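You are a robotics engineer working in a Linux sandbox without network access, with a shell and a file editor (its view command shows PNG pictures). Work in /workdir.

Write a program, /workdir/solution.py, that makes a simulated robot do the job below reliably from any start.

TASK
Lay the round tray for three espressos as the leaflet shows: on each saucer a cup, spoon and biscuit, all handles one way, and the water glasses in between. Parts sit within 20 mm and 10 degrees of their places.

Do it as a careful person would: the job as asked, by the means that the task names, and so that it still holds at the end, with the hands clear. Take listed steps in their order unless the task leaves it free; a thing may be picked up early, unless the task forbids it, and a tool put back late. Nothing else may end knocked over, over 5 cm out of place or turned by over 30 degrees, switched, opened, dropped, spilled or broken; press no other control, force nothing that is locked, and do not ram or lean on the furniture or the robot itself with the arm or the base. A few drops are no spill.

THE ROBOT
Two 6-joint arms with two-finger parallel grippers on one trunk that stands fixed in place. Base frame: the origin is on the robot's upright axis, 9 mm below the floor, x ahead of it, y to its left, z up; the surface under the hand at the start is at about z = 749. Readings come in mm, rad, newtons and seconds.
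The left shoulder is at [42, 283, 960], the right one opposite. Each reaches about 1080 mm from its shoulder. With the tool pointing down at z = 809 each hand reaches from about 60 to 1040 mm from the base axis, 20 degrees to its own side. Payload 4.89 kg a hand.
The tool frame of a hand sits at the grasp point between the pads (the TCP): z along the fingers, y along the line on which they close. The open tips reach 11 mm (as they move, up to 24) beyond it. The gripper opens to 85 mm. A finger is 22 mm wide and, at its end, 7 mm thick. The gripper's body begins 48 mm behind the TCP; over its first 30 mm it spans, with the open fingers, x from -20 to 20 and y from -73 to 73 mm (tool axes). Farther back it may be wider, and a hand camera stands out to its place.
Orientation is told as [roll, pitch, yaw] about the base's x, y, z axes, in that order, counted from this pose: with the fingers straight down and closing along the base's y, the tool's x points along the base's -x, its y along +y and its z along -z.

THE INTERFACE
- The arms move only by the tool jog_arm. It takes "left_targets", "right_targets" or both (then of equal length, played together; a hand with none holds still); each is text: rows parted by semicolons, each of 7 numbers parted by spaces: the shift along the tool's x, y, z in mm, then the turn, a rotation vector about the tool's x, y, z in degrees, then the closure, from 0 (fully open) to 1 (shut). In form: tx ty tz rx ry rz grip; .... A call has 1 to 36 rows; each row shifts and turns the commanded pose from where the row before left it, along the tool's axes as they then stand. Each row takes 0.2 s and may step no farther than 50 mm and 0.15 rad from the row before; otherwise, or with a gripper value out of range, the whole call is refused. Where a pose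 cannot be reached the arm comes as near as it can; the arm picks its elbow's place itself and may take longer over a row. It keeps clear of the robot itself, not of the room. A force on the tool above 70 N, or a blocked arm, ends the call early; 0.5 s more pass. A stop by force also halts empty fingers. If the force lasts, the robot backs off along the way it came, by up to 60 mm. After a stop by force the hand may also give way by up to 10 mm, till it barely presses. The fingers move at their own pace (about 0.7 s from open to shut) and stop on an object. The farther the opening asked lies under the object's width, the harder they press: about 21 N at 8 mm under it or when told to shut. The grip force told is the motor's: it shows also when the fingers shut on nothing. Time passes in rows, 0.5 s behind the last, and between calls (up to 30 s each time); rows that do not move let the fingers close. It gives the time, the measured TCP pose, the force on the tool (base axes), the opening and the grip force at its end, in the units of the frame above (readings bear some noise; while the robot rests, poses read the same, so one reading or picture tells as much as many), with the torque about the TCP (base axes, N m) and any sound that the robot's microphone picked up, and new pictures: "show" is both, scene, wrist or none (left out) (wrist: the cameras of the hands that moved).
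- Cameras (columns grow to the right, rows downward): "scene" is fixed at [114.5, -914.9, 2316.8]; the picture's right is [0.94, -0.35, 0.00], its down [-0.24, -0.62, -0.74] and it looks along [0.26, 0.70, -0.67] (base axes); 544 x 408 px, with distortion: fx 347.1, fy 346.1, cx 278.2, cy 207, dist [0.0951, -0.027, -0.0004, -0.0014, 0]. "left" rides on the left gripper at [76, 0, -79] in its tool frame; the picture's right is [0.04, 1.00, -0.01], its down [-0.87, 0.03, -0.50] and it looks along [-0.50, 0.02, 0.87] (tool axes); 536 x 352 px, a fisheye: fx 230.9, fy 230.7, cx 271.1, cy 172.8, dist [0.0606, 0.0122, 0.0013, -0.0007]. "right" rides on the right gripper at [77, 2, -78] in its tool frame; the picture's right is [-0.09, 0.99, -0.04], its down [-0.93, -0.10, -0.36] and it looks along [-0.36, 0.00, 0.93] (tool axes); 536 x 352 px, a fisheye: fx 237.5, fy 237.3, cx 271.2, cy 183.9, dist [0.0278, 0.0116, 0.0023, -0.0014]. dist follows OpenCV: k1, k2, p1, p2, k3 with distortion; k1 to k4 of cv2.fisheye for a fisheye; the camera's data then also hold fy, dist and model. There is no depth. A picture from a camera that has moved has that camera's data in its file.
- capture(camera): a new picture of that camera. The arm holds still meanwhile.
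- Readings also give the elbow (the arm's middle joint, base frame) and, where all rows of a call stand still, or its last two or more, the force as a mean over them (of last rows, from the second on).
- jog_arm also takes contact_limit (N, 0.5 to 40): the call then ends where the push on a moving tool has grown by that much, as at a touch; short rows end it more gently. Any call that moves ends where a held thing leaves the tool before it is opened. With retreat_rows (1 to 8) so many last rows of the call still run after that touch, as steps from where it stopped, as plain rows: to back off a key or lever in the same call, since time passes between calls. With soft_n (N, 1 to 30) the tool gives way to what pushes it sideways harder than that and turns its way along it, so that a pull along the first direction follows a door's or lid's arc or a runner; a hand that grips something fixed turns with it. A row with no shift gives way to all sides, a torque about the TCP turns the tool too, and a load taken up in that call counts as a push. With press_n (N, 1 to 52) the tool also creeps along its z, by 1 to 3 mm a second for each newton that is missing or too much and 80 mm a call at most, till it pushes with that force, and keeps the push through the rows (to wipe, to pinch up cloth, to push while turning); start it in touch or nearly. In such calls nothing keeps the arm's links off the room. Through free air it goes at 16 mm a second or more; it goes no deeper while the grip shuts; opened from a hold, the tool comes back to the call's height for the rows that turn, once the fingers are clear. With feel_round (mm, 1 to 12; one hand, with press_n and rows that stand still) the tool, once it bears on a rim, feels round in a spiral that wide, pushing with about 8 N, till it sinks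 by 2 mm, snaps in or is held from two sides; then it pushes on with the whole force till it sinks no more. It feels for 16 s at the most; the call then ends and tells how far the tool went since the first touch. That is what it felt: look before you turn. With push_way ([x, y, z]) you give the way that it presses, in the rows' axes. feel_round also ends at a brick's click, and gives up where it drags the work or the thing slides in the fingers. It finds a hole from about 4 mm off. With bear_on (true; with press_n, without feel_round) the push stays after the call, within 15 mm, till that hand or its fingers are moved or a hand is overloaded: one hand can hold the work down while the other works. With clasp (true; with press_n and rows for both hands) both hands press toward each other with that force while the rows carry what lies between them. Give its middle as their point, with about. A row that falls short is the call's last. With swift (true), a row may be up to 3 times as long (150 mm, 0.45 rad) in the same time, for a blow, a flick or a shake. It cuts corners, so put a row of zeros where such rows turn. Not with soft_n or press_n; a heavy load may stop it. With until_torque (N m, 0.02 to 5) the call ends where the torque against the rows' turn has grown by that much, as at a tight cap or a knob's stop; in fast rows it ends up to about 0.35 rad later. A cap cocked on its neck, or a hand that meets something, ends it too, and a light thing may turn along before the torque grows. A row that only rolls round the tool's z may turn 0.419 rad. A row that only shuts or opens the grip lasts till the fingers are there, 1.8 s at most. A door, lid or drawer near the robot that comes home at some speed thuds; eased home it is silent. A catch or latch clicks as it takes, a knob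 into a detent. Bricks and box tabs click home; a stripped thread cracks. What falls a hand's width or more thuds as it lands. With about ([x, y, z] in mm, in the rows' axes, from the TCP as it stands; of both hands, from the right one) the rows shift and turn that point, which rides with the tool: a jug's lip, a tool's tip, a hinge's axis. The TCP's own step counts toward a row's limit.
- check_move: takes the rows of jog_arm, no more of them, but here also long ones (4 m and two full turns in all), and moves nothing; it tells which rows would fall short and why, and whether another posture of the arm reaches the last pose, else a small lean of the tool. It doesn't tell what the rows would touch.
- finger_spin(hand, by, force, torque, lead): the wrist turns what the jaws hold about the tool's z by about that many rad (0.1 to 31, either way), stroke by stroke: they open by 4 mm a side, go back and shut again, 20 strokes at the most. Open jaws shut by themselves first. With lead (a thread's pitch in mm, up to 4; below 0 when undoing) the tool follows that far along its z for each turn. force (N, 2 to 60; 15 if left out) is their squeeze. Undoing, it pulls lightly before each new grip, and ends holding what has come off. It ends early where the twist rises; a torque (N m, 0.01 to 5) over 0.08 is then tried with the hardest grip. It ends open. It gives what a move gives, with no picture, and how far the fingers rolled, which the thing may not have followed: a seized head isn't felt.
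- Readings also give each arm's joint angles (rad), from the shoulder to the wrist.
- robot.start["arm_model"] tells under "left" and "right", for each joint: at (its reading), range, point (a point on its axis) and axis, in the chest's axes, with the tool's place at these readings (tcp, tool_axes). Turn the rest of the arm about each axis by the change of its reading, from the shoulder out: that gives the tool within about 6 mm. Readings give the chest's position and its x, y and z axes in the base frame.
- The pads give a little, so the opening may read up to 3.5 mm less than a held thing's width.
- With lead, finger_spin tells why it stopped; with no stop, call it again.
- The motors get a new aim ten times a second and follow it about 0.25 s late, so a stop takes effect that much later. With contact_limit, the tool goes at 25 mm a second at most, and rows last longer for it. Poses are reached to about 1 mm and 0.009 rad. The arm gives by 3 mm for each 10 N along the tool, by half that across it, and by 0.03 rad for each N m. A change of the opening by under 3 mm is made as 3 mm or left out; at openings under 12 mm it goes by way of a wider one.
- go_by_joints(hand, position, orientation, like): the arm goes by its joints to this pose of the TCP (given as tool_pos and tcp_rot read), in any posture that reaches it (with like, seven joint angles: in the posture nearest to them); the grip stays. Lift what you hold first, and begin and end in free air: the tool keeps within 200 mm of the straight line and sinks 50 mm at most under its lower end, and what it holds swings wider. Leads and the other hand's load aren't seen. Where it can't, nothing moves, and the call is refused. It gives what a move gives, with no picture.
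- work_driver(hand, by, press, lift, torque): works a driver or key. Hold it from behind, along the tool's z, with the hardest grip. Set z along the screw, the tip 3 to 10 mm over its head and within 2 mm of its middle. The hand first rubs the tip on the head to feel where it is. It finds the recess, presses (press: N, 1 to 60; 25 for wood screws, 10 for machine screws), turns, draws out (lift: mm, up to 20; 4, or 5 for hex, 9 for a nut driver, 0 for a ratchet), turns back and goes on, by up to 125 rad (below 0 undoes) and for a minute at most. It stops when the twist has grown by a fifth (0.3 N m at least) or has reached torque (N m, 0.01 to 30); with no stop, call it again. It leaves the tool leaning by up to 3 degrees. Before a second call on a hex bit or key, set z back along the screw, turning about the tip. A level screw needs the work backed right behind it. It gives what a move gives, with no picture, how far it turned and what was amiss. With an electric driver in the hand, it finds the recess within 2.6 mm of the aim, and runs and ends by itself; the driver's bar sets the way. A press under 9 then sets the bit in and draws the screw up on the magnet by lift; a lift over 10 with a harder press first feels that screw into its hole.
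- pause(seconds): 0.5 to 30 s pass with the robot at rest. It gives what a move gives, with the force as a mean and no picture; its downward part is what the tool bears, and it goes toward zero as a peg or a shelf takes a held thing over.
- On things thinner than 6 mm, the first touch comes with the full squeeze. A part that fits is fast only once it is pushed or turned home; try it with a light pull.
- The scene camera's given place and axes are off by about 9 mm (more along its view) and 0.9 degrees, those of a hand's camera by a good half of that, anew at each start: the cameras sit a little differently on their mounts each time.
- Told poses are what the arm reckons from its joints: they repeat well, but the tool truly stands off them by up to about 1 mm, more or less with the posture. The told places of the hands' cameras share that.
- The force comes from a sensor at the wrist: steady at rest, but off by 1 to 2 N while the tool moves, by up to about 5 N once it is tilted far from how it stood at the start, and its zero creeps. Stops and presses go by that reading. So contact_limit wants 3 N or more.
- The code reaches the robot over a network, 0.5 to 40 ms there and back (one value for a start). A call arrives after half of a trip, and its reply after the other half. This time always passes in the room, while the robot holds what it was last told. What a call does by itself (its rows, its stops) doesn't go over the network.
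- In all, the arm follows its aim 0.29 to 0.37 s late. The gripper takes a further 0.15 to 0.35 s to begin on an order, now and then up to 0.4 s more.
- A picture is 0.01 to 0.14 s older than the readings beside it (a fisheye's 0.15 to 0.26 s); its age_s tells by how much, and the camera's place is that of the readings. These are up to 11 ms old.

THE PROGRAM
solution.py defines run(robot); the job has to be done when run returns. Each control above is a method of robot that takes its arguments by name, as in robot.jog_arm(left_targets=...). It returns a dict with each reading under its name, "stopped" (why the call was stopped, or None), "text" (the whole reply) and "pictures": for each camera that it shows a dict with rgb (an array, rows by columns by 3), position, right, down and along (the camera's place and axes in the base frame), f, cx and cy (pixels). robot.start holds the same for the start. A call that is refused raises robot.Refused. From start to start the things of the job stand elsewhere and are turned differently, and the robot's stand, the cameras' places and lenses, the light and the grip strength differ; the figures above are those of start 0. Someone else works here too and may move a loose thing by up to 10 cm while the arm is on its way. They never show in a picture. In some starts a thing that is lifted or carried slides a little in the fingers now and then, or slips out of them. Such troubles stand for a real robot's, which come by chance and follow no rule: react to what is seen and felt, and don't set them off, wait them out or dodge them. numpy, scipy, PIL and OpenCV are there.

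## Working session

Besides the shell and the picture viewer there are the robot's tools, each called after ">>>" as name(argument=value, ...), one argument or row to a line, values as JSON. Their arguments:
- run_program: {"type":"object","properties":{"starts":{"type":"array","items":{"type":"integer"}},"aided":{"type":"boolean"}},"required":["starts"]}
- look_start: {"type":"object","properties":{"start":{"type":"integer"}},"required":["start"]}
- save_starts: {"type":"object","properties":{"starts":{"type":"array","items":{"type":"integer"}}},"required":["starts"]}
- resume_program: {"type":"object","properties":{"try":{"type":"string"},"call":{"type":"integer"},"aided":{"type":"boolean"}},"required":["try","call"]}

Start 0 reads:
time: 0.0
left_tool_pos: [554.3, 218.5, 1086.3]
left_tcp_rot: [0.0, 0.0, 0.0]
left_contact_force: [0.1, 0.3, 0.1]
left_ft_torque: [-0.04, 0.0, 0.0]
left_gripper_width: 85.2
left_gripper_force: 0.1
left_joint angles: [0.133, 0.068, 0.0, 1.646, 1.714, 1.571, 0.133]
left_elbow: [86.9, 409.0, 1384.0]
right_tool_pos: [566.2, -226.4, 1086.3]
right_tcp_rot: [0.0, 0.0, 0.0]
right_contact_force: [0.0, 0.0, 0.0]
right_ft_torque: [0.0, 0.0, 0.0]
right_gripper_width: 85.2
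right_gripper_force: 0.1
right_joint angles: [0.115, 0.087, 0.0, 1.625, 1.712, 1.571, 0.115]
right_elbow: [96.0, -409.0, 1382.9]
chest position: [0.1, 0.0, 960.1]
chest axes: [[1.0, 0.0, 0.0], [0.0, 1.0, 0.0], [0.0, 0.0, 1.0]]
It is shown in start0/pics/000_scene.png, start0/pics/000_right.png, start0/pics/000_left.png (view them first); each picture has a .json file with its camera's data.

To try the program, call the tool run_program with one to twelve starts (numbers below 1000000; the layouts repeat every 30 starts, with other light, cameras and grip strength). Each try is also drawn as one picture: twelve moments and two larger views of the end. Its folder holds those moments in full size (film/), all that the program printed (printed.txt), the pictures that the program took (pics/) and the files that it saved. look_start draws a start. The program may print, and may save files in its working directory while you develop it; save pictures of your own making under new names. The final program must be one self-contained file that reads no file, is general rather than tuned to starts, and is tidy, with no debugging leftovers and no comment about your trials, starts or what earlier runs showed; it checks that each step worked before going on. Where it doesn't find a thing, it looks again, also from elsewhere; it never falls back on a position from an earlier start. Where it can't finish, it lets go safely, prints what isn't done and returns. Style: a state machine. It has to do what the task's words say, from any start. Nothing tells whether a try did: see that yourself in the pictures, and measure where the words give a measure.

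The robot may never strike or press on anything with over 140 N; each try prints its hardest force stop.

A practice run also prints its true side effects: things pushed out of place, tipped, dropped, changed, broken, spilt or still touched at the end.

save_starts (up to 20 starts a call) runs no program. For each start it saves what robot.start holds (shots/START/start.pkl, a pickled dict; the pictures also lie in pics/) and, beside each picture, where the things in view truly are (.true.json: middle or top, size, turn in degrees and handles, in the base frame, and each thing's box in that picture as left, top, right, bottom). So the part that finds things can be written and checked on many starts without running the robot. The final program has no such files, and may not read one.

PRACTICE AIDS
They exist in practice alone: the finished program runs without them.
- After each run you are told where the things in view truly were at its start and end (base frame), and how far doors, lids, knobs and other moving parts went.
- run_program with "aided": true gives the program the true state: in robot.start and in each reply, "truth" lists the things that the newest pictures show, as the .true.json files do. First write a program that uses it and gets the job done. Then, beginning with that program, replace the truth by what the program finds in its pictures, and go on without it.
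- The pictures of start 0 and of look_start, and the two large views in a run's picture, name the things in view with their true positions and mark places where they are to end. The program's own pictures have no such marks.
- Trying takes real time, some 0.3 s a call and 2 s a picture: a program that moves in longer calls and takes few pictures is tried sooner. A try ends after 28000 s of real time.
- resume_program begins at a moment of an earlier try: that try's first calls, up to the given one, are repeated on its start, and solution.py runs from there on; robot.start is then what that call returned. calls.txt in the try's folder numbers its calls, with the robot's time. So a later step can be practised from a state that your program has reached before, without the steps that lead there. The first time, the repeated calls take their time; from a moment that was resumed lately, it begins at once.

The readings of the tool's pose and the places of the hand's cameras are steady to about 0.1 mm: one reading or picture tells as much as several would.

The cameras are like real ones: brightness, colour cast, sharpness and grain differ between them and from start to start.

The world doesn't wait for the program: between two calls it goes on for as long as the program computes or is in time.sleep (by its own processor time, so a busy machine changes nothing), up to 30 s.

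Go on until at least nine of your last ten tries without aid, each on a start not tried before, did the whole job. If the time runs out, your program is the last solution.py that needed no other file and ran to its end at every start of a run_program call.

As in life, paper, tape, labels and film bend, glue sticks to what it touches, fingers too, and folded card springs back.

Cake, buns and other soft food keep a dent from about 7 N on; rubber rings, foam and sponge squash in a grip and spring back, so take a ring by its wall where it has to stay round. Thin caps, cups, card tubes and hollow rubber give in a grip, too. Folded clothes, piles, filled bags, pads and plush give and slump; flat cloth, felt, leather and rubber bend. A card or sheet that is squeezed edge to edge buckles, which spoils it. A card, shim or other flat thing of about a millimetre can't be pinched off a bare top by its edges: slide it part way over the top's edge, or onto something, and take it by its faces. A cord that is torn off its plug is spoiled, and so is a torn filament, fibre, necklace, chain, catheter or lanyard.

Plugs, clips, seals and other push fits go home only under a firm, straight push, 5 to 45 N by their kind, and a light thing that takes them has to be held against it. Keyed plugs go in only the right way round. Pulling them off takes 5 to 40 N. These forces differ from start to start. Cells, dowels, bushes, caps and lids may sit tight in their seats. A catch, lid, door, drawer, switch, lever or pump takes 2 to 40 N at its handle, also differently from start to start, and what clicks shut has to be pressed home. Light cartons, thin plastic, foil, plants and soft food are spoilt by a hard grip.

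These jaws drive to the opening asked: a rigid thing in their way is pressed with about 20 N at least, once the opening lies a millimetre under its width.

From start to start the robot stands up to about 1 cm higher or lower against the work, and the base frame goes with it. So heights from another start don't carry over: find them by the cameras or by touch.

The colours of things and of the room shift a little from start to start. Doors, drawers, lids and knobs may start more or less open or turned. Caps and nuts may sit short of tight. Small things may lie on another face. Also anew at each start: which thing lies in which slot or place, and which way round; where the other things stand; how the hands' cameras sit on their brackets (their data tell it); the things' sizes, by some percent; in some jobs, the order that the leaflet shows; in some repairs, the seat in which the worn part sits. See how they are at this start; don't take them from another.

```bash
cd /workdir; ls -laR . | head -50; cat start0/pics/*.json; nproc; free -g; python3 -c "import cv2, scipy, numpy; print(cv2.__version__, scipy.__version__, numpy.__version__)"; pip list 2>/dev/null
```

```text
.:
total 16
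drwxr-xr-x  4 agent agent 4096 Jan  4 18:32 .
drwxr-xr-x 22 root  root  4096 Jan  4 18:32 ..
drwxr-xr-x  2 agent agent 4096 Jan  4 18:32 pics
drwxr-xr-x  3 agent agent 4096 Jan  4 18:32 start0

./pics:
total 8
drwxr-xr-x 2 agent agent 4096 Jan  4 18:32 .
drwxr-xr-x 4 agent agent 4096 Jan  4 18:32 ..

./start0:
total 12
drwxr-xr-x 3 agent agent 4096 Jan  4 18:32 .
drwxr-xr-x 4 agent agent 4096 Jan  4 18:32 ..
drwxr-xr-x 2 agent agent 4096 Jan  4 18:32 pics

./start0/pics:
total 816
drwxr-xr-x 2 agent agent   4096 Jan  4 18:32 .
drwxr-xr-x 3 agent agent   4096 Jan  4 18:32 ..
-rw-r--r-- 1 agent agent    272 Jan  1  1970 000_left.json
-rw-r--r-- 1 agent agent 233810 Jan  1  1970 000_left.png
-rw-r--r-- 1 agent agent    271 Jan  1  1970 000_right.json
-rw-r--r-- 1 agent agent 277625 Jan  1  1970 000_right.png
-rw-r--r-- 1 agent agent    276 Jan  1  1970 000_scene.json
-rw-r--r-- 1 agent agent 298851 Jan  1  1970 000_scene.png
{"position": [477.8, 219.0, 1165.9], "right": [-0.0354, 0.9993, 0.0079], "down": [0.8652, 0.0266, 0.5009], "along": [0.5003, 0.0246, -0.8655], "f": 230.9, "cx": 271.1, "cy": 172.8, "fy": 230.7, "dist": [0.0606, 0.0122, 0.0013, -0.0007], "model": "fisheye", "age_s": 0.184}{"position": [489.0, -224.9, 1165.7], "right": [0.094, 0.9948, 0.0381], "down": [0.9273, -0.1014, 0.3605], "along": [0.3625, 0.0014, -0.932], "f": 237.5, "cx": 271.2, "cy": 183.9, "fy": 237.3, "dist": [0.0278, 0.0116, 0.0023, -0.0014], "model": "fisheye", "age_s": 0.213}{"position": [114.5, -914.9, 2316.8], "right": [0.9353, -0.3537, 0.0], "down": [-0.2361, -0.6241, -0.7448], "along": [0.2635, 0.6966, -0.6673], "f": 347.1, "cx": 278.2, "cy": 207.0, "fy": 346.1, "dist": [0.0951, -0.027, -0.0004, -0.0014, 0], "model": "radial", "age_s": 0.093}2
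               total        used        free      shared  buff/cache   available
Mem:               3           0           3           0           0           3
Swap:              0           0           0
4.12.0 1.16.1 2.3.5
```

View /workdir/start0/pics/000_scene.png

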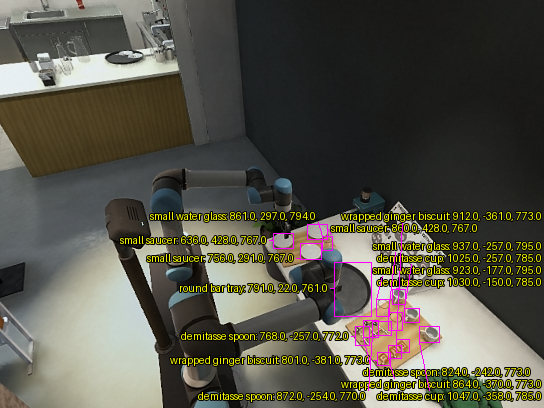

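View /workdir/start0/pics/000_right.png

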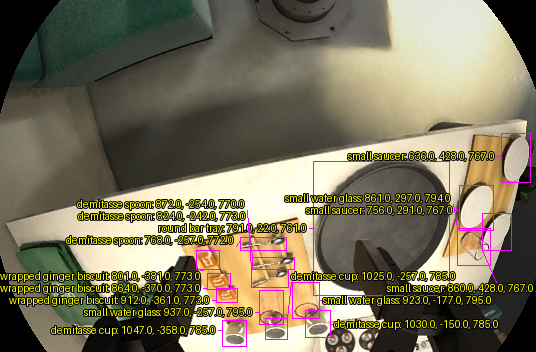

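View /workdir/start0/pics/000_left.png

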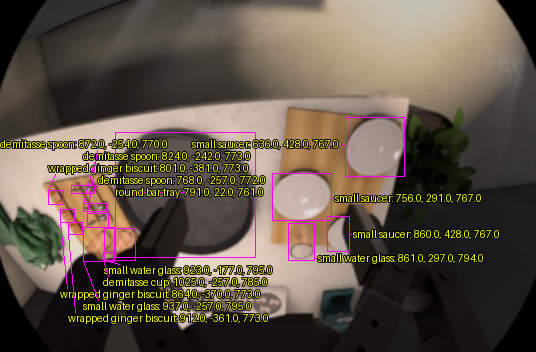

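>>> save_starts(
  starts=[0,1,2,3,4,5,6,7,8,9,10,11,12,13,14,15,16,17,18,19],
)

```text
shots/0: start.pkl, pics/000_scene.true.json, pics/000_right.true.json, pics/000_left.true.json
shots/1: start.pkl, pics/000_scene.true.json, pics/000_right.true.json, pics/000_left.true.json
shots/2: start.pkl, pics/000_scene.true.json, pics/000_right.true.json, pics/000_left.true.json
shots/3: start.pkl, pics/000_scene.true.json, pics/000_right.true.json, pics/000_left.true.json
shots/4: start.pkl, pics/000_scene.true.json, pics/000_right.true.json, pics/000_left.true.json
shots/5: start.pkl, pics/000_scene.true.json, pics/000_right.true.json, pics/000_left.true.json
shots/6: start.pkl, pics/000_scene.true.json, pics/000_right.true.json, pics/000_left.true.json
shots/7: start.pkl, pics/000_scene.true.json, pics/000_right.true.json, pics/000_left.true.json
shots/8: start.pkl, pics/000_scene.true.json, pics/000_right.true.json, pics/000_left.true.json
shots/9: start.pkl, pics/000_scene.true.json, pics/000_right.true.json, pics/000_left.true.json
shots/10: start.pkl, pics/000_scene.true.json, pics/000_right.true.json, pics/000_left.true.json
shots/11: start.pkl, pics/000_scene.true.json, pics/000_right.true.json, pics/000_left.true.json
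shots/12: start.pkl, pics/000_scene.true.json, pics/000_right.true.json, pics/000_left.true.json
shots/13: start.pkl, pics/000_scene.true.json, pics/000_right.true.json, pics/000_left.true.json
shots/14: start.pkl, pics/000_scene.true.json, pics/000_right.true.json, pics/000_left.true.json
shots/15: start.pkl, pics/000_scene.true.json, pics/000_right.true.json, pics/000_left.true.json
shots/16: start.pkl, pics/000_scene.true.json, pics/000_right.true.json, pics/000_left.true.json
shots/17: start.pkl, pics/000_scene.true.json, pics/000_right.true.json, pics/000_left.true.json
shots/18: start.pkl, pics/000_scene.true.json, pics/000_right.true.json, pics/000_left.true.json
shots/19: start.pkl, pics/000_scene.true.json, pics/000_right.true.json, pics/000_left.true.json
```

>>> save_starts(
  starts=[20,21,22,23,24,25,26,27,28,29],
)

```text
shots/20: start.pkl, pics/000_scene.true.json, pics/000_right.true.json, pics/000_left.true.json
shots/21: start.pkl, pics/000_scene.true.json, pics/000_right.true.json, pics/000_left.true.json
shots/22: start.pkl, pics/000_scene.true.json, pics/000_right.true.json, pics/000_left.true.json
shots/23: start.pkl, pics/000_scene.true.json, pics/000_right.true.json, pics/000_left.true.json
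shots/24: start.pkl, pics/000_scene.true.json, pics/000_right.true.json, pics/000_left.true.json
shots/25: start.pkl, pics/000_scene.true.json, pics/000_right.true.json, pics/000_left.true.json
shots/26: start.pkl, pics/000_scene.true.json, pics/000_right.true.json, pics/000_left.true.json
shots/27: start.pkl, pics/000_scene.true.json, pics/000_right.true.json, pics/000_left.true.json
shots/28: start.pkl, pics/000_scene.true.json, pics/000_right.true.json, pics/000_left.true.json
shots/29: start.pkl, pics/000_scene.true.json, pics/000_right.true.json, pics/000_left.true.json
```

```bash
cd /workdir; ls -R shots/0; cat shots/0/pics/000_scene.true.json; echo; python3 -c "
import pickle
s=pickle.load(open('shots/0/start.pkl','rb'))
for k,v in s.items():
    if k=='pictures':
        for c,p in v.items():
            print(c,{a:(b if a!='rgb' else b.shape) for a,b in p.items()})
    else: print(k,':',v)
"; python3 -V; python3 -c "import torch" ; python3 -c "import sklearn"; python3 -c "import matplotlib"; python3 -c "import numba"; which gcc g++ cc
```

```text
shots/0:
pics
start.pkl

shots/0/pics:
000_left.json
000_left.png
000_left.true.json
000_right.json
000_right.png
000_right.true.json
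000_scene.json
000_scene.png
000_scene.true.json
{"time_s": 0.0, "things": [{"name": "round bar tray", "centre": [791.0, 22.0, 761.0], "size": [339.0, 339.0, 25.0], "yaw": -94.0, "tilt": 0, "foot_top_z": [749.0, 773.0], "box": [334, 262, 371, 316]}, {"name": "small saucer", "centre": [636.0, 428.0, 767.0], "size": [122.0, 122.0, 18.0], "yaw": 159.0, "tilt": 0, "foot_top_z": [758.0, 775.0], "box": [273, 233, 293, 248]}, {"name": "demitasse cup", "centre": [1030.0, -150.0, 785.0], "size": [79.0, 56.0, 53.0], "yaw": -144.0, "tilt": 0, "foot_top_z": [759.0, 812.0], "box": [392, 289, 405, 304]}, {"name": "demitasse spoon", "centre": [768.0, -257.0, 772.0], "size": [95.0, 19.0, 9.0], "yaw": 100.0, "tilt": 1, "foot_top_z": [767.0, 778.0], "box": [355, 326, 369, 345]}, {"name": "wrapped ginger biscuit", "centre": [801.0, -381.0, 773.0], "size": [43.0, 36.0, 9.0], "yaw": -166.0, "tilt": 0, "foot_top_z": [768.0, 777.0], "box": [377, 352, 390, 365]}, {"name": "small water glass", "centre": [923.0, -177.0, 795.0], "size": [53.0, 51.0, 72.0], "yaw": -110.0, "tilt": 0, "foot_top_z": [759.0, 831.0], "box": [376, 299, 389, 316]}, {"name": "small saucer", "centre": [756.0, 291.0, 767.0], "size": [122.0, 122.0, 18.0], "yaw": -96.0, "tilt": 0, "foot_top_z": [758.0, 775.0], "box": [300, 243, 321, 259]}, {"name": "demitasse cup", "centre": [1025.0, -257.0, 785.0], "size": [79.0, 56.0, 53.0], "yaw": -166.0, "tilt": 0, "foot_top_z": [759.0, 812.0], "box": [404, 308, 419, 322]}, {"name": "demitasse spoon", "centre": [824.0, -242.0, 773.0], "size": [95.0, 19.0, 9.0], "yaw": 103.0, "tilt": 1, "foot_top_z": [767.0, 778.0], "box": [363, 320, 378, 337]}, {"name": "wrapped ginger biscuit", "centre": [864.0, -370.0, 773.0], "size": [43.0, 36.0, 9.0], "yaw": 102.0, "tilt": 0, "foot_top_z": [768.0, 777.0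], "box": [388, 345, 401, 358]}, {"name": "small water glass", "centre": [937.0, -257.0, 795.0], "size": [53.0, 51.0, 72.0], "yaw": 173.0, "tilt": 0, "foot_top_z": [759.0, 831.0], "box": [388, 312, 402, 330]}, {"name": "small saucer", "centre": [860.0, 428.0, 767.0], "size": [122.0, 122.0, 18.0], "yaw": 25.0, "tilt": 0, "foot_top_z": [758.0, 775.0], "box": [307, 224, 327, 239]}, {"name": "demitasse cup", "centre": [1047.0, -358.0, 785.0], "size": [79.0, 56.0, 53.0], "yaw": 145.0, "tilt": 0, "foot_top_z": [759.0, 812.0], "box": [419, 326, 439, 342]}, {"name": "demitasse spoon", "centre": [872.0, -254.0, 770.0], "size": [95.0, 19.0, 9.0], "yaw": 116.0, "tilt": 4, "foot_top_z": [762.0, 778.0], "box": [372, 321, 391, 335]}, {"name": "wrapped ginger biscuit", "centre": [912.0, -361.0, 773.0], "size": [43.0, 36.0, 9.0], "yaw": 100.0, "tilt": 0, "foot_top_z": [768.0, 777.0], "box": [396, 339, 409, 352]}, {"name": "small water glass", "centre": [861.0, 297.0, 794.0], "size": [53.0, 51.0, 72.0], "yaw": -8.0, "tilt": 0, "foot_top_z": [758.0, 830.0], "box": [322, 236, 332, 250]}]}
stopped : None
text : time: 0.0
left_tool_pos: [554.3, 218.5, 1086.3]
left_tcp_rot: [0.0, 0.0, 0.0]
left_contact_force: [0.1, 0.3, 0.1]
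left_ft_torque: [-0.04, 0.0, 0.0]
left_gripper_width: 85.2
left_gripper_force: 0.1
left_joint angles: [0.133, 0.068, 0.0, 1.646, 1.714, 1.571, 0.133]
left_elbow: [86.9, 409.0, 1384.0]
right_tool_pos: [566.2, -226.4, 1086.3]
right_tcp_rot: [0.0, 0.0, 0.0]
right_contact_force: [0.0, 0.0, 0.0]
right_ft_torque: [0.0, 0.0, 0.0]
right_gripper_width: 85.2
right_gripper_force: 0.1
right_joint angles: [0.115, 0.087, 0.0, 1.625, 1.712, 1.571, 0.115]
right_elbow: [96.0, -409.0, 1382.9]
chest position: [0.1, 0.0, 960.1]
chest axes: [[1.0, 0.0, 0.0], [0.0, 1.0, 0.0], [0.0, 0.0, 1.0]]
time : 0.0
left_tool_pos : [554.3, 218.5, 1086.3]
left_tcp_rot : [0.0, 0.0, 0.0]
left_contact_force : [0.1, 0.3, 0.1]
left_ft_torque : [-0.04, 0.0, 0.0]
left_gripper_width : 85.2
left_gripper_force : 0.1
left_joint angles : [0.133, 0.068, 0.0, 1.646, 1.714, 1.571, 0.133]
left_elbow : [86.9, 409.0, 1384.0]
right_tool_pos : [566.2, -226.4, 1086.3]
right_tcp_rot : [0.0, 0.0, 0.0]
right_contact_force : [0.0, 0.0, 0.0]
right_ft_torque : [0.0, 0.0, 0.0]
right_gripper_width : 85.2
right_gripper_force : 0.1
right_joint angles : [0.115, 0.087, 0.0, 1.625, 1.712, 1.571, 0.115]
right_elbow : [96.0, -409.0, 1382.9]
chest position : [0.1, 0.0, 960.1]
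chest axes : [[1.0, 0.0, 0.0], [0.0, 1.0, 0.0], [0.0, 0.0, 1.0]]
scene {'position': array([ 114.5, -914.9, 2316.8]), 'right': array([ 0.9353, -0.3537,  0.    ]), 'down': array([-0.2361, -0.6241, -0.7448]), 'along': array([ 0.2635,  0.6966, -0.6673]), 'f': 347.1, 'cx': 278.2, 'cy': 207.0, 'fy': 346.1, 'dist': array([ 0.0951, -0.027 , -0.0004, -0.0014,  0.    ]), 'model': 'radial', 'age_s': 0.093, 'rgb': (408, 544, 3)}
right {'position': array([ 489. , -224.9, 1165.7]), 'right': array([0.094 , 0.9948, 0.0381]), 'down': array([ 0.9273, -0.1014,  0.3605]), 'along': array([ 0.3625,  0.0014, -0.932 ]), 'f': 237.5, 'cx': 271.2, 'cy': 183.9, 'fy': 237.3, 'dist': array([ 0.0278,  0.0116,  0.0023, -0.0014]), 'model': 'fisheye', 'age_s': 0.213, 'rgb': (352, 536, 3)}
left {'position': array([ 477.8,  219. , 1165.9]), 'right': array([-0.0354,  0.9993,  0.0079]), 'down': array([0.8652, 0.0266, 0.5009]), 'along': array([ 0.5003,  0.0246, -0.8655]), 'f': 230.9, 'cx': 271.1, 'cy': 172.8, 'fy': 230.7, 'dist': array([ 0.0606,  0.0122,  0.0013, -0.0007]), 'model': 'fisheye', 'age_s': 0.184, 'rgb': (352, 536, 3)}
arm_model : {'left': {'at': [0.13352, 0.0672, 0.00017, 1.64619, 1.71391, 1.57045, 0.13334], 'range': [[-2.96706, 2.96706], [-1.65806, 1.95477], [0.0, 0.0], [0.03491, 2.86234], [-1.15192, 4.76475], [-2.96706, 2.96706], [-3.05433, 3.05433]], 'point': [[60.0, 420.0, 0.0], [41.6, 283.2, 0.0], [41.6, 283.2, 0.0], [87.4, 409.3, 424.0], [471.9, 357.6, 368.3], [455.0, 231.8, 368.3], [554.2, 218.4, 268.4]], 'axis': [[0.0, 0.0, -1.0], [0.1331, 0.9911, 0.0], [0.0, 0.0, 0.0], [0.1331, 0.9911, 0.0], [-0.1331, -0.9911, 0.0], [0.9911, -0.1331, 0.0005], [-0.0005, 0.0003, 1.0]], 'slides': [False, False, False, False, False, False, False], 'tcp': [554.3, 218.4, 126.3], 'tool_axes': [[-1.0, 0.0, -0.0005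], [0.0, 1.0, -0.0003], [0.0005, -0.0003, -1.0]]}, 'right': {'at': [0.11537, 0.08692, 0.0, 1.62455, 1.71147, 1.57045, 0.11537], 'range': [[-2.96706, 2.96706], [-1.65806, 1.95477], [0.0, 0.0], [0.03491, 2.86234], [-1.15192, 4.76475], [-2.96706, 2.96706], [-3.05433, 3.05433]], 'point': [[60.0, -420.0, 0.0], [44.1, -282.9, 0.0], [44.1, -282.9, 0.0], [95.9, -408.8, 423.4], [481.4, -364.1, 368.4], [466.8, -238.0, 368.4], [566.1, -226.4, 268.4]], 'axis': [[0.0, 0.0, 1.0], [-0.1151, 0.9934, 0.0], [0.0, 0.0, 0.0], [-0.1151, 0.9934, 0.0], [0.1151, -0.9934, 0.0], [-0.9934, -0.1151, 0.0], [0.0, 0.0003, -1.0]], 'slides': [False, False, False, False, False, False, False], 'tcp': [566.1, -226.4, 126.4], 'tool_axes': [[-1.0, 0.0, 0.0], [0.0, 1.0, 0.0003], [0.0, 0.0003, -1.0]]}}
Python 3.13.15Traceback (most recent call last):
  File "<string>", line 1, in <module>
    import torch
ModuleNotFoundError: No module named 'torch'
Traceback (most recent call last):
  File "<string>", line 1, in <module>
    import sklearn
ModuleNotFoundError: No module named 'sklearn'
Traceback (most recent call last):
  File "<string>", line 1, in <module>
    import matplotlib
ModuleNotFoundError: No module named 'matplotlib'
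Traceback (most recent call last):
  File "<string>", line 1, in <module>
    import numba
ModuleNotFoundError: No module named 'numba'
which: no gcc in (/usr/local/sbin:/usr/local/bin:/usr/sbin:/usr/bin:/sbin:/bin)
which: no g++ in (/usr/local/sbin:/usr/local/bin:/usr/sbin:/usr/bin:/sbin:/bin)
which: no cc in (/usr/local/sbin:/usr/local/bin:/usr/sbin:/usr/bin:/sbin:/bin)
```

```bash
cd /workdir; mkdir -p v; cat > mont.py <<'E'
import cv2, sys, numpy as np
def mont(files, out, cols=2, scale=1.0):
    ims=[cv2.imread(f) if isinstance(f,str) else f for f in files]
    ims=[cv2.resize(i,None,fx=scale,fy=scale,interpolation=cv2.INTER_CUBIC if scale>1 else cv2.INTER_AREA) for i in ims]
    h=max(i.shape[0] for i in ims); w=max(i.shape[1] for i in ims)
    rows=(len(ims)+cols-1)//cols
    M=np.zeros((rows*h,cols*w,3),np.uint8)
    for k,i in enumerate(ims):
        if i.ndim==2: i=cv2.cvtColor(i,cv2.COLOR_GRAY2BGR)
        M[k//cols*h:k//cols*h+i.shape[0],k%cols*w:k%cols*w+i.shape[1]]=i
    cv2.imwrite(out,M)
if __name__=='__main__':
    mont(sys.argv[4:],sys.argv[1],int(sys.argv[2]),float(sys.argv[3]))
E
python3 mont.py v/a.png 3 1 $(for i in 0 1 2 3; do echo shots/$i/pics/000_{scene,right,left}.png; done)
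python3 mont.py v/b.png 3 1 $(for i in 4 5 6 7; do echo shots/$i/pics/000_{scene,right,left}.png; done)
python3 - <<'E'
import json
for s in range(30):
    T={}
    for c in ['scene','left','right']:
        j=json.load(open(f'/workdir/shots/{s}/pics/000_{c}.true.json'))
        for t in j['things']:
            T[(t['name'],tuple(t['centre']))]=t
    print('---',s,len(T), set(k for t in T.values() for k in t), j.keys())
    if s<6:
      for k in sorted(T):
        t=T[k]; print('  ',t['name'],t['centre'],t['size'],t['yaw'],t['tilt'],t['foot_top_z'])
E
```

```text
--- 0 16 {'box', 'yaw', 'tilt', 'size', 'centre', 'foot_top_z', 'name'} dict_keys(['time_s', 'things'])
   demitasse cup [1025.0, -257.0, 785.0] [79.0, 56.0, 53.0] -166.0 0 [759.0, 812.0]
   demitasse cup [1030.0, -150.0, 785.0] [79.0, 56.0, 53.0] -144.0 0 [759.0, 812.0]
   demitasse cup [1047.0, -358.0, 785.0] [79.0, 56.0, 53.0] 145.0 0 [759.0, 812.0]
   demitasse spoon [768.0, -257.0, 772.0] [95.0, 19.0, 9.0] 100.0 1 [767.0, 778.0]
   demitasse spoon [824.0, -242.0, 773.0] [95.0, 19.0, 9.0] 103.0 1 [767.0, 778.0]
   demitasse spoon [872.0, -254.0, 770.0] [95.0, 19.0, 9.0] 116.0 4 [762.0, 778.0]
   round bar tray [791.0, 22.0, 761.0] [339.0, 339.0, 25.0] -94.0 0 [749.0, 773.0]
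   small saucer [636.0, 428.0, 767.0] [122.0, 122.0, 18.0] 159.0 0 [758.0, 775.0]
   small saucer [756.0, 291.0, 767.0] [122.0, 122.0, 18.0] -96.0 0 [758.0, 775.0]
   small saucer [860.0, 428.0, 767.0] [122.0, 122.0, 18.0] 25.0 0 [758.0, 775.0]
   small water glass [861.0, 297.0, 794.0] [53.0, 51.0, 72.0] -8.0 0 [758.0, 830.0]
   small water glass [923.0, -177.0, 795.0] [53.0, 51.0, 72.0] -110.0 0 [759.0, 831.0]
   small water glass [937.0, -257.0, 795.0] [53.0, 51.0, 72.0] 173.0 0 [759.0, 831.0]
   wrapped ginger biscuit [801.0, -381.0, 773.0] [43.0, 36.0, 9.0] -166.0 0 [768.0, 777.0]
   wrapped ginger biscuit [864.0, -370.0, 773.0] [43.0, 36.0, 9.0] 102.0 0 [768.0, 777.0]
   wrapped ginger biscuit [912.0, -361.0, 773.0] [43.0, 36.0, 9.0] 100.0 0 [768.0, 777.0]
--- 1 16 {'box', 'yaw', 'tilt', 'size', 'centre', 'foot_top_z', 'name'} dict_keys(['time_s', 'things'])
   demitasse cup [1006.0, -418.0, 779.0] [86.0, 61.0, 58.0] -39.0 0 [750.0, 808.0]
   demitasse cup [1016.0, -324.0, 779.0] [86.0, 61.0, 58.0] -60.0 0 [750.0, 808.0]
   demitasse cup [1028.0, -219.0, 779.0] [86.0, 61.0, 58.0] -8.0 0 [750.0, 808.0]
   demitasse spoon [764.0, -254.0, 763.0] [105.0, 21.0, 10.0] 85.0 1 [757.0, 769.0]
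   demitasse spoon [806.0, -258.0, 763.0] [105.0, 21.0, 10.0] 85.0 1 [757.0, 769.0]
   demitasse spoon [848.0, -261.0, 763.0] [105.0, 21.0, 10.0] 85.0 1 [757.0, 769.0]
   round bar tray [801.0, 34.0, 754.0] [371.0, 371.0, 27.0] -170.0 0 [740.0, 767.0]
   small saucer [665.0, 408.0, 760.0] [133.0, 133.0, 19.0] 92.0 0 [750.0, 769.0]
   small saucer [782.0, 317.0, 760.0] [133.0, 133.0, 19.0] -93.0 0 [750.0, 769.0]
   small saucer [865.0, 446.0, 760.0] [133.0, 133.0, 19.0] 120.0 0 [750.0, 769.0]
   small water glass [907.0, 334.0, 789.0] [58.0, 56.0, 79.0] -19.0 0 [750.0, 829.0]
   small water glass [915.0, -221.0, 789.0] [58.0, 56.0, 79.0] -81.0 0 [750.0, 829.0]
   small water glass [935.0, -303.0, 789.0] [58.0, 56.0, 79.0] 7.0 0 [750.0, 829.0]
   wrapped ginger biscuit [735.0, -380.0, 764.0] [47.0, 39.0, 10.0] 101.0 0 [759.0, 768.0]
   wrapped ginger biscuit [810.0, -367.0, 764.0] [47.0, 39.0, 10.0] 85.0 0 [759.0, 768.0]
   wrapped ginger biscuit [871.0, -377.0, 764.0] [47.0, 39.0, 10.0] -88.0 0 [759.0, 768.0]
--- 2 16 {'box', 'yaw', 'tilt', 'size', 'centre', 'foot_top_z', 'name'} dict_keys(['time_s', 'things'])
   demitasse cup [985.0, -203.0, 781.0] [75.0, 53.0, 50.0] -68.0 0 [756.0, 806.0]
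   demitasse cup [998.0, -283.0, 781.0] [75.0, 53.0, 50.0] 47.0 0 [756.0, 806.0]
   demitasse cup [1035.0, -357.0, 781.0] [75.0, 53.0, 50.0] -83.0 0 [756.0, 806.0]
   demitasse spoon [736.0, -283.0, 768.0] [91.0, 19.0, 9.0] 100.0 1 [763.0, 773.0]
   demitasse spoon [781.0, -274.0, 768.0] [91.0, 19.0, 9.0] 100.0 1 [763.0, 773.0]
   demitasse spoon [826.0, -266.0, 768.0] [91.0, 19.0, 9.0] 100.0 1 [763.0, 773.0]
   round bar tray [776.0, -1.0, 759.0] [323.0, 323.0, 24.0] -83.0 0 [747.0, 770.0]
   small saucer [755.0, 383.0, 765.0] [116.0, 116.0, 17.0] -32.0 0 [756.0, 773.0]
   small saucer [832.0, 257.0, 765.0] [116.0, 116.0, 17.0] 79.0 0 [756.0, 773.0]
   small saucer [936.0, 381.0, 765.0] [116.0, 116.0, 17.0] 175.0 0 [756.0, 773.0]
   small water glass [894.0, -189.0, 790.0] [50.0, 49.0, 69.0] -172.0 0 [756.0, 825.0]
   small water glass [899.0, -283.0, 790.0] [50.0, 49.0, 69.0] -53.0 0 [756.0, 825.0]
   small water glass [931.0, 260.0, 791.0] [50.0, 49.0, 69.0] 9.0 0 [756.0, 825.0]
   wrapped ginger biscuit [759.0, -409.0, 769.0] [41.0, 34.0, 8.0] 99.0 0 [764.0, 773.0]
   wrapped ginger biscuit [819.0, -398.0, 769.0] [41.0, 34.0, 8.0] -79.0 0 [764.0, 773.0]
   wrapped ginger biscuit [880.0, -387.0, 769.0] [41.0, 34.0, 8.0] 16.0 0 [764.0, 773.0]
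--- 3 16 {'box', 'yaw', 'tilt', 'size', 'centre', 'foot_top_z', 'name'} dict_keys(['time_s', 'things'])
   demitasse cup [883.0, -547.0, 783.0] [81.0, 58.0, 55.0] -114.0 0 [756.0, 811.0]
   demitasse cup [925.0, -469.0, 783.0] [81.0, 58.0, 55.0] -2.0 0 [756.0, 811.0]
   demitasse cup [966.0, -395.0, 783.0] [81.0, 58.0, 55.0] -35.0 0 [756.0, 811.0]
   demitasse spoon [725.0, -362.0, 769.0] [99.0, 20.0, 9.0] 76.0 1 [763.0, 775.0]
   demitasse spoon [758.0, -374.0, 769.0] [99.0, 20.0, 9.0] 75.0 1 [763.0, 775.0]
   demitasse spoon [789.0, -383.0, 769.0] [99.0, 20.0, 9.0] 62.0 1 [763.0, 775.0]
   round bar tray [799.0, -97.0, 759.0] [350.0, 350.0, 26.0] -106.0 0 [746.0, 772.0]
   small saucer [781.0, 298.0, 765.0] [126.0, 126.0, 18.0] 51.0 0 [756.0, 774.0]
   small saucer [848.0, 161.0, 765.0] [126.0, 126.0, 18.0] -80.0 0 [756.0, 774.0]
   small saucer [990.0, 261.0, 765.0] [126.0, 126.0, 18.0] -159.0 0 [756.0, 774.0]
   small water glass [824.0, -459.0, 793.0] [54.0, 53.0, 75.0] -6.0 0 [756.0, 831.0]
   small water glass [863.0, -377.0, 793.0] [54.0, 53.0, 75.0] -10.0 0 [756.0, 831.0]
   small water glass [996.0, 99.0, 793.0] [54.0, 53.0, 75.0] -177.0 0 [756.0, 830.0]
   wrapped ginger biscuit [672.0, -470.0, 770.0] [44.0, 37.0, 9.0] 71.0 0 [765.0, 774.0]
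   wrapped ginger biscuit [724.0, -488.0, 770.0] [44.0, 37.0, 9.0] 71.0 0 [765.0, 774.0]
   wrapped ginger biscuit [776.0, -506.0, 770.0] [44.0, 37.0, 9.0] 71.0 0 [765.0, 774.0]
--- 4 16 {'box', 'yaw', 'tilt', 'size', 'centre', 'foot_top_z', 'name'} dict_keys(['time_s', 'things'])
   demitasse cup [974.0, -438.0, 782.0] [81.0, 57.0, 54.0] -85.0 0 [755.0, 809.0]
   demitasse cup [982.0, -278.0, 782.0] [81.0, 57.0, 54.0] 32.0 0 [755.0, 809.0]
   demitasse cup [983.0, -363.0, 782.0] [81.0, 57.0, 54.0] -41.0 0 [755.0, 809.0]
   demitasse spoon [739.0, -312.0, 767.0] [98.0, 20.0, 9.0] 104.0 1 [761.0, 773.0]
   demitasse spoon [779.0, -312.0, 767.0] [98.0, 20.0, 9.0] 89.0 1 [761.0, 773.0]
   demitasse spoon [819.0, -314.0, 767.0] [98.0, 20.0, 9.0] 101.0 1 [761.0, 773.0]
   round bar tray [784.0, -4.0, 758.0] [347.0, 347.0, 25.0] -112.0 0 [745.0, 771.0]
   small saucer [712.0, 395.0, 764.0] [125.0, 125.0, 18.0] -135.0 0 [755.0, 773.0]
   small saucer [824.0, 303.0, 764.0] [125.0, 125.0, 18.0] -172.0 0 [755.0, 773.0]
   small saucer [918.0, 421.0, 764.0] [125.0, 125.0, 18.0] -179.0 0 [755.0, 773.0]
   small water glass [877.0, -364.0, 792.0] [54.0, 53.0, 74.0] -166.0 0 [755.0, 829.0]
   small water glass [892.0, -262.0, 792.0] [54.0, 53.0, 74.0] 147.0 0 [755.0, 829.0]
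   small water glass [931.0, 275.0, 792.0] [54.0, 53.0, 74.0] -45.0 0 [755.0, 829.0]
   wrapped ginger biscuit [736.0, -430.0, 767.0] [44.0, 37.0, 9.0] 89.0 0 [763.0, 772.0]
   wrapped ginger biscuit [790.0, -431.0, 767.0] [44.0, 37.0, 9.0] 89.0 0 [763.0, 772.0]
   wrapped ginger biscuit [844.0, -433.0, 767.0] [44.0, 37.0, 9.0] 177.0 0 [763.0, 772.0]
--- 5 16 {'box', 'yaw', 'tilt', 'size', 'centre', 'foot_top_z', 'name'} dict_keys(['time_s', 'things'])
   demitasse cup [945.0, -619.0, 775.0] [88.0, 62.0, 59.0] -145.0 0 [746.0, 805.0]
   demitasse cup [967.0, -524.0, 775.0] [88.0, 62.0, 59.0] -71.0 0 [746.0, 805.0]
   demitasse cup [993.0, -451.0, 775.0] [88.0, 62.0, 59.0] -53.0 0 [746.0, 805.0]
   demitasse spoon [705.0, -444.0, 759.0] [106.0, 22.0, 10.0] 81.0 2 [752.0, 765.0]
   demitasse spoon [739.0, -451.0, 759.0] [106.0, 22.0, 10.0] 79.0 2 [752.0, 765.0]
   demitasse spoon [811.0, -463.0, 759.0] [106.0, 22.0, 10.0] 75.0 2 [752.0, 765.0]
   round bar tray [831.0, -154.0, 750.0] [376.0, 376.0, 28.0] -87.0 0 [736.0, 764.0]
   small saucer [840.0, 250.0, 757.0] [135.0, 135.0, 19.0] -23.0 0 [747.0, 767.0]
   small saucer [899.0, 110.0, 757.0] [135.0, 135.0, 19.0] 39.0 0 [747.0, 767.0]
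   small saucer [1033.0, 213.0, 757.0] [135.0, 135.0, 19.0] 83.0 0 [747.0, 767.0]
   small water glass [874.0, -421.0, 786.0] [58.0, 57.0, 80.0] -137.0 0 [746.0, 826.0]
   small water glass [884.0, -509.0, 786.0] [58.0, 57.0, 80.0] -76.0 0 [746.0, 826.0]
   small water glass [1042.0, 69.0, 787.0] [58.0, 57.0, 80.0] -138.0 0 [747.0, 827.0]
   wrapped ginger biscuit [683.0, -546.0, 759.0] [48.0, 40.0, 10.0] -116.0 0 [755.0, 764.0]
   wrapped ginger biscuit [740.0, -571.0, 759.0] [48.0, 40.0, 10.0] 76.0 0 [755.0, 764.0]
   wrapped ginger biscuit [809.0, -565.0, 759.0] [48.0, 40.0, 10.0] -108.0 0 [755.0, 764.0]
--- 6 16 {'box', 'yaw', 'tilt', 'size', 'centre', 'foot_top_z', 'name'} dict_keys(['time_s', 'things'])
--- 7 16 {'box', 'yaw', 'tilt', 'size', 'centre', 'foot_top_z', 'name'} dict_keys(['time_s', 'things'])
--- 8 16 {'box', 'yaw', 'tilt', 'size', 'centre', 'foot_top_z', 'name'} dict_keys(['time_s', 'things'])
--- 9 16 {'box', 'yaw', 'tilt', 'size', 'centre', 'foot_top_z', 'name'} dict_keys(['time_s', 'things'])
--- 10 16 {'box', 'yaw', 'tilt', 'size', 'centre', 'foot_top_z', 'name'} dict_keys(['time_s', 'things'])
--- 11 16 {'box', 'yaw', 'tilt', 'size', 'centre', 'foot_top_z', 'name'} dict_keys(['time_s', 'things'])
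--- 12 16 {'box', 'yaw', 'tilt', 'size', 'centre', 'foot_top_z', 'name'} dict_keys(['time_s', 'things'])
--- 13 16 {'box', 'yaw', 'tilt', 'size', 'centre', 'foot_top_z', 'name'} dict_keys(['time_s', 'things'])
--- 14 16 {'box', 'yaw', 'tilt', 'size', 'centre', 'foot_top_z', 'name'} dict_keys(['time_s', 'things'])
--- 15 16 {'box', 'yaw', 'tilt', 'size', 'centre', 'foot_top_z', 'name'} dict_keys(['time_s', 'things'])
--- 16 16 {'box', 'yaw', 'tilt', 'size', 'centre', 'foot_top_z', 'name'} dict_keys(['time_s', 'things'])
--- 17 16 {'box', 'yaw', 'tilt', 'size', 'centre', 'foot_top_z', 'name'} dict_keys(['time_s', 'things'])
--- 18 16 {'box', 'yaw', 'tilt', 'size', 'centre', 'foot_top_z', 'name'} dict_keys(['time_s', 'things'])
--- 19 16 {'box', 'yaw', 'tilt', 'size', 'centre', 'foot_top_z', 'name'} dict_keys(['time_s', 'things'])
--- 20 16 {'box', 'yaw', 'tilt', 'size', 'centre', 'foot_top_z', 'name'} dict_keys(['time_s', 'things'])
--- 21 16 {'box', 'yaw', 'tilt', 'size', 'centre', 'foot_top_z', 'name'} dict_keys(['time_s', 'things'])
--- 22 16 {'box', 'yaw', 'tilt', 'size', 'centre', 'foot_top_z', 'name'} dict_keys(['time_s', 'things'])
--- 23 16 {'box', 'yaw', 'tilt', 'size', 'centre', 'foot_top_z', 'name'} dict_keys(['time_s', 'things'])
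--- 24 16 {'box', 'yaw', 'tilt', 'size', 'centre', 'foot_top_z', 'name'} dict_keys(['time_s', 'things'])
--- 25 16 {'box', 'yaw', 'tilt', 'size', 'centre', 'foot_top_z', 'name'} dict_keys(['time_s', 'things'])
--- 26 16 {'box', 'yaw', 'tilt', 'size', 'centre', 'foot_top_z', 'name'} dict_keys(['time_s', 'things'])
--- 27 16 {'box', 'yaw', 'tilt', 'size', 'centre', 'foot_top_z', 'name'} dict_keys(['time_s', 'things'])
--- 28 16 {'box', 'yaw', 'tilt', 'size', 'centre', 'foot_top_z', 'name'} dict_keys(['time_s', 'things'])
--- 29 16 {'box', 'yaw', 'tilt', 'size', 'centre', 'foot_top_z', 'name'} dict_keys(['time_s', 'things'])
```

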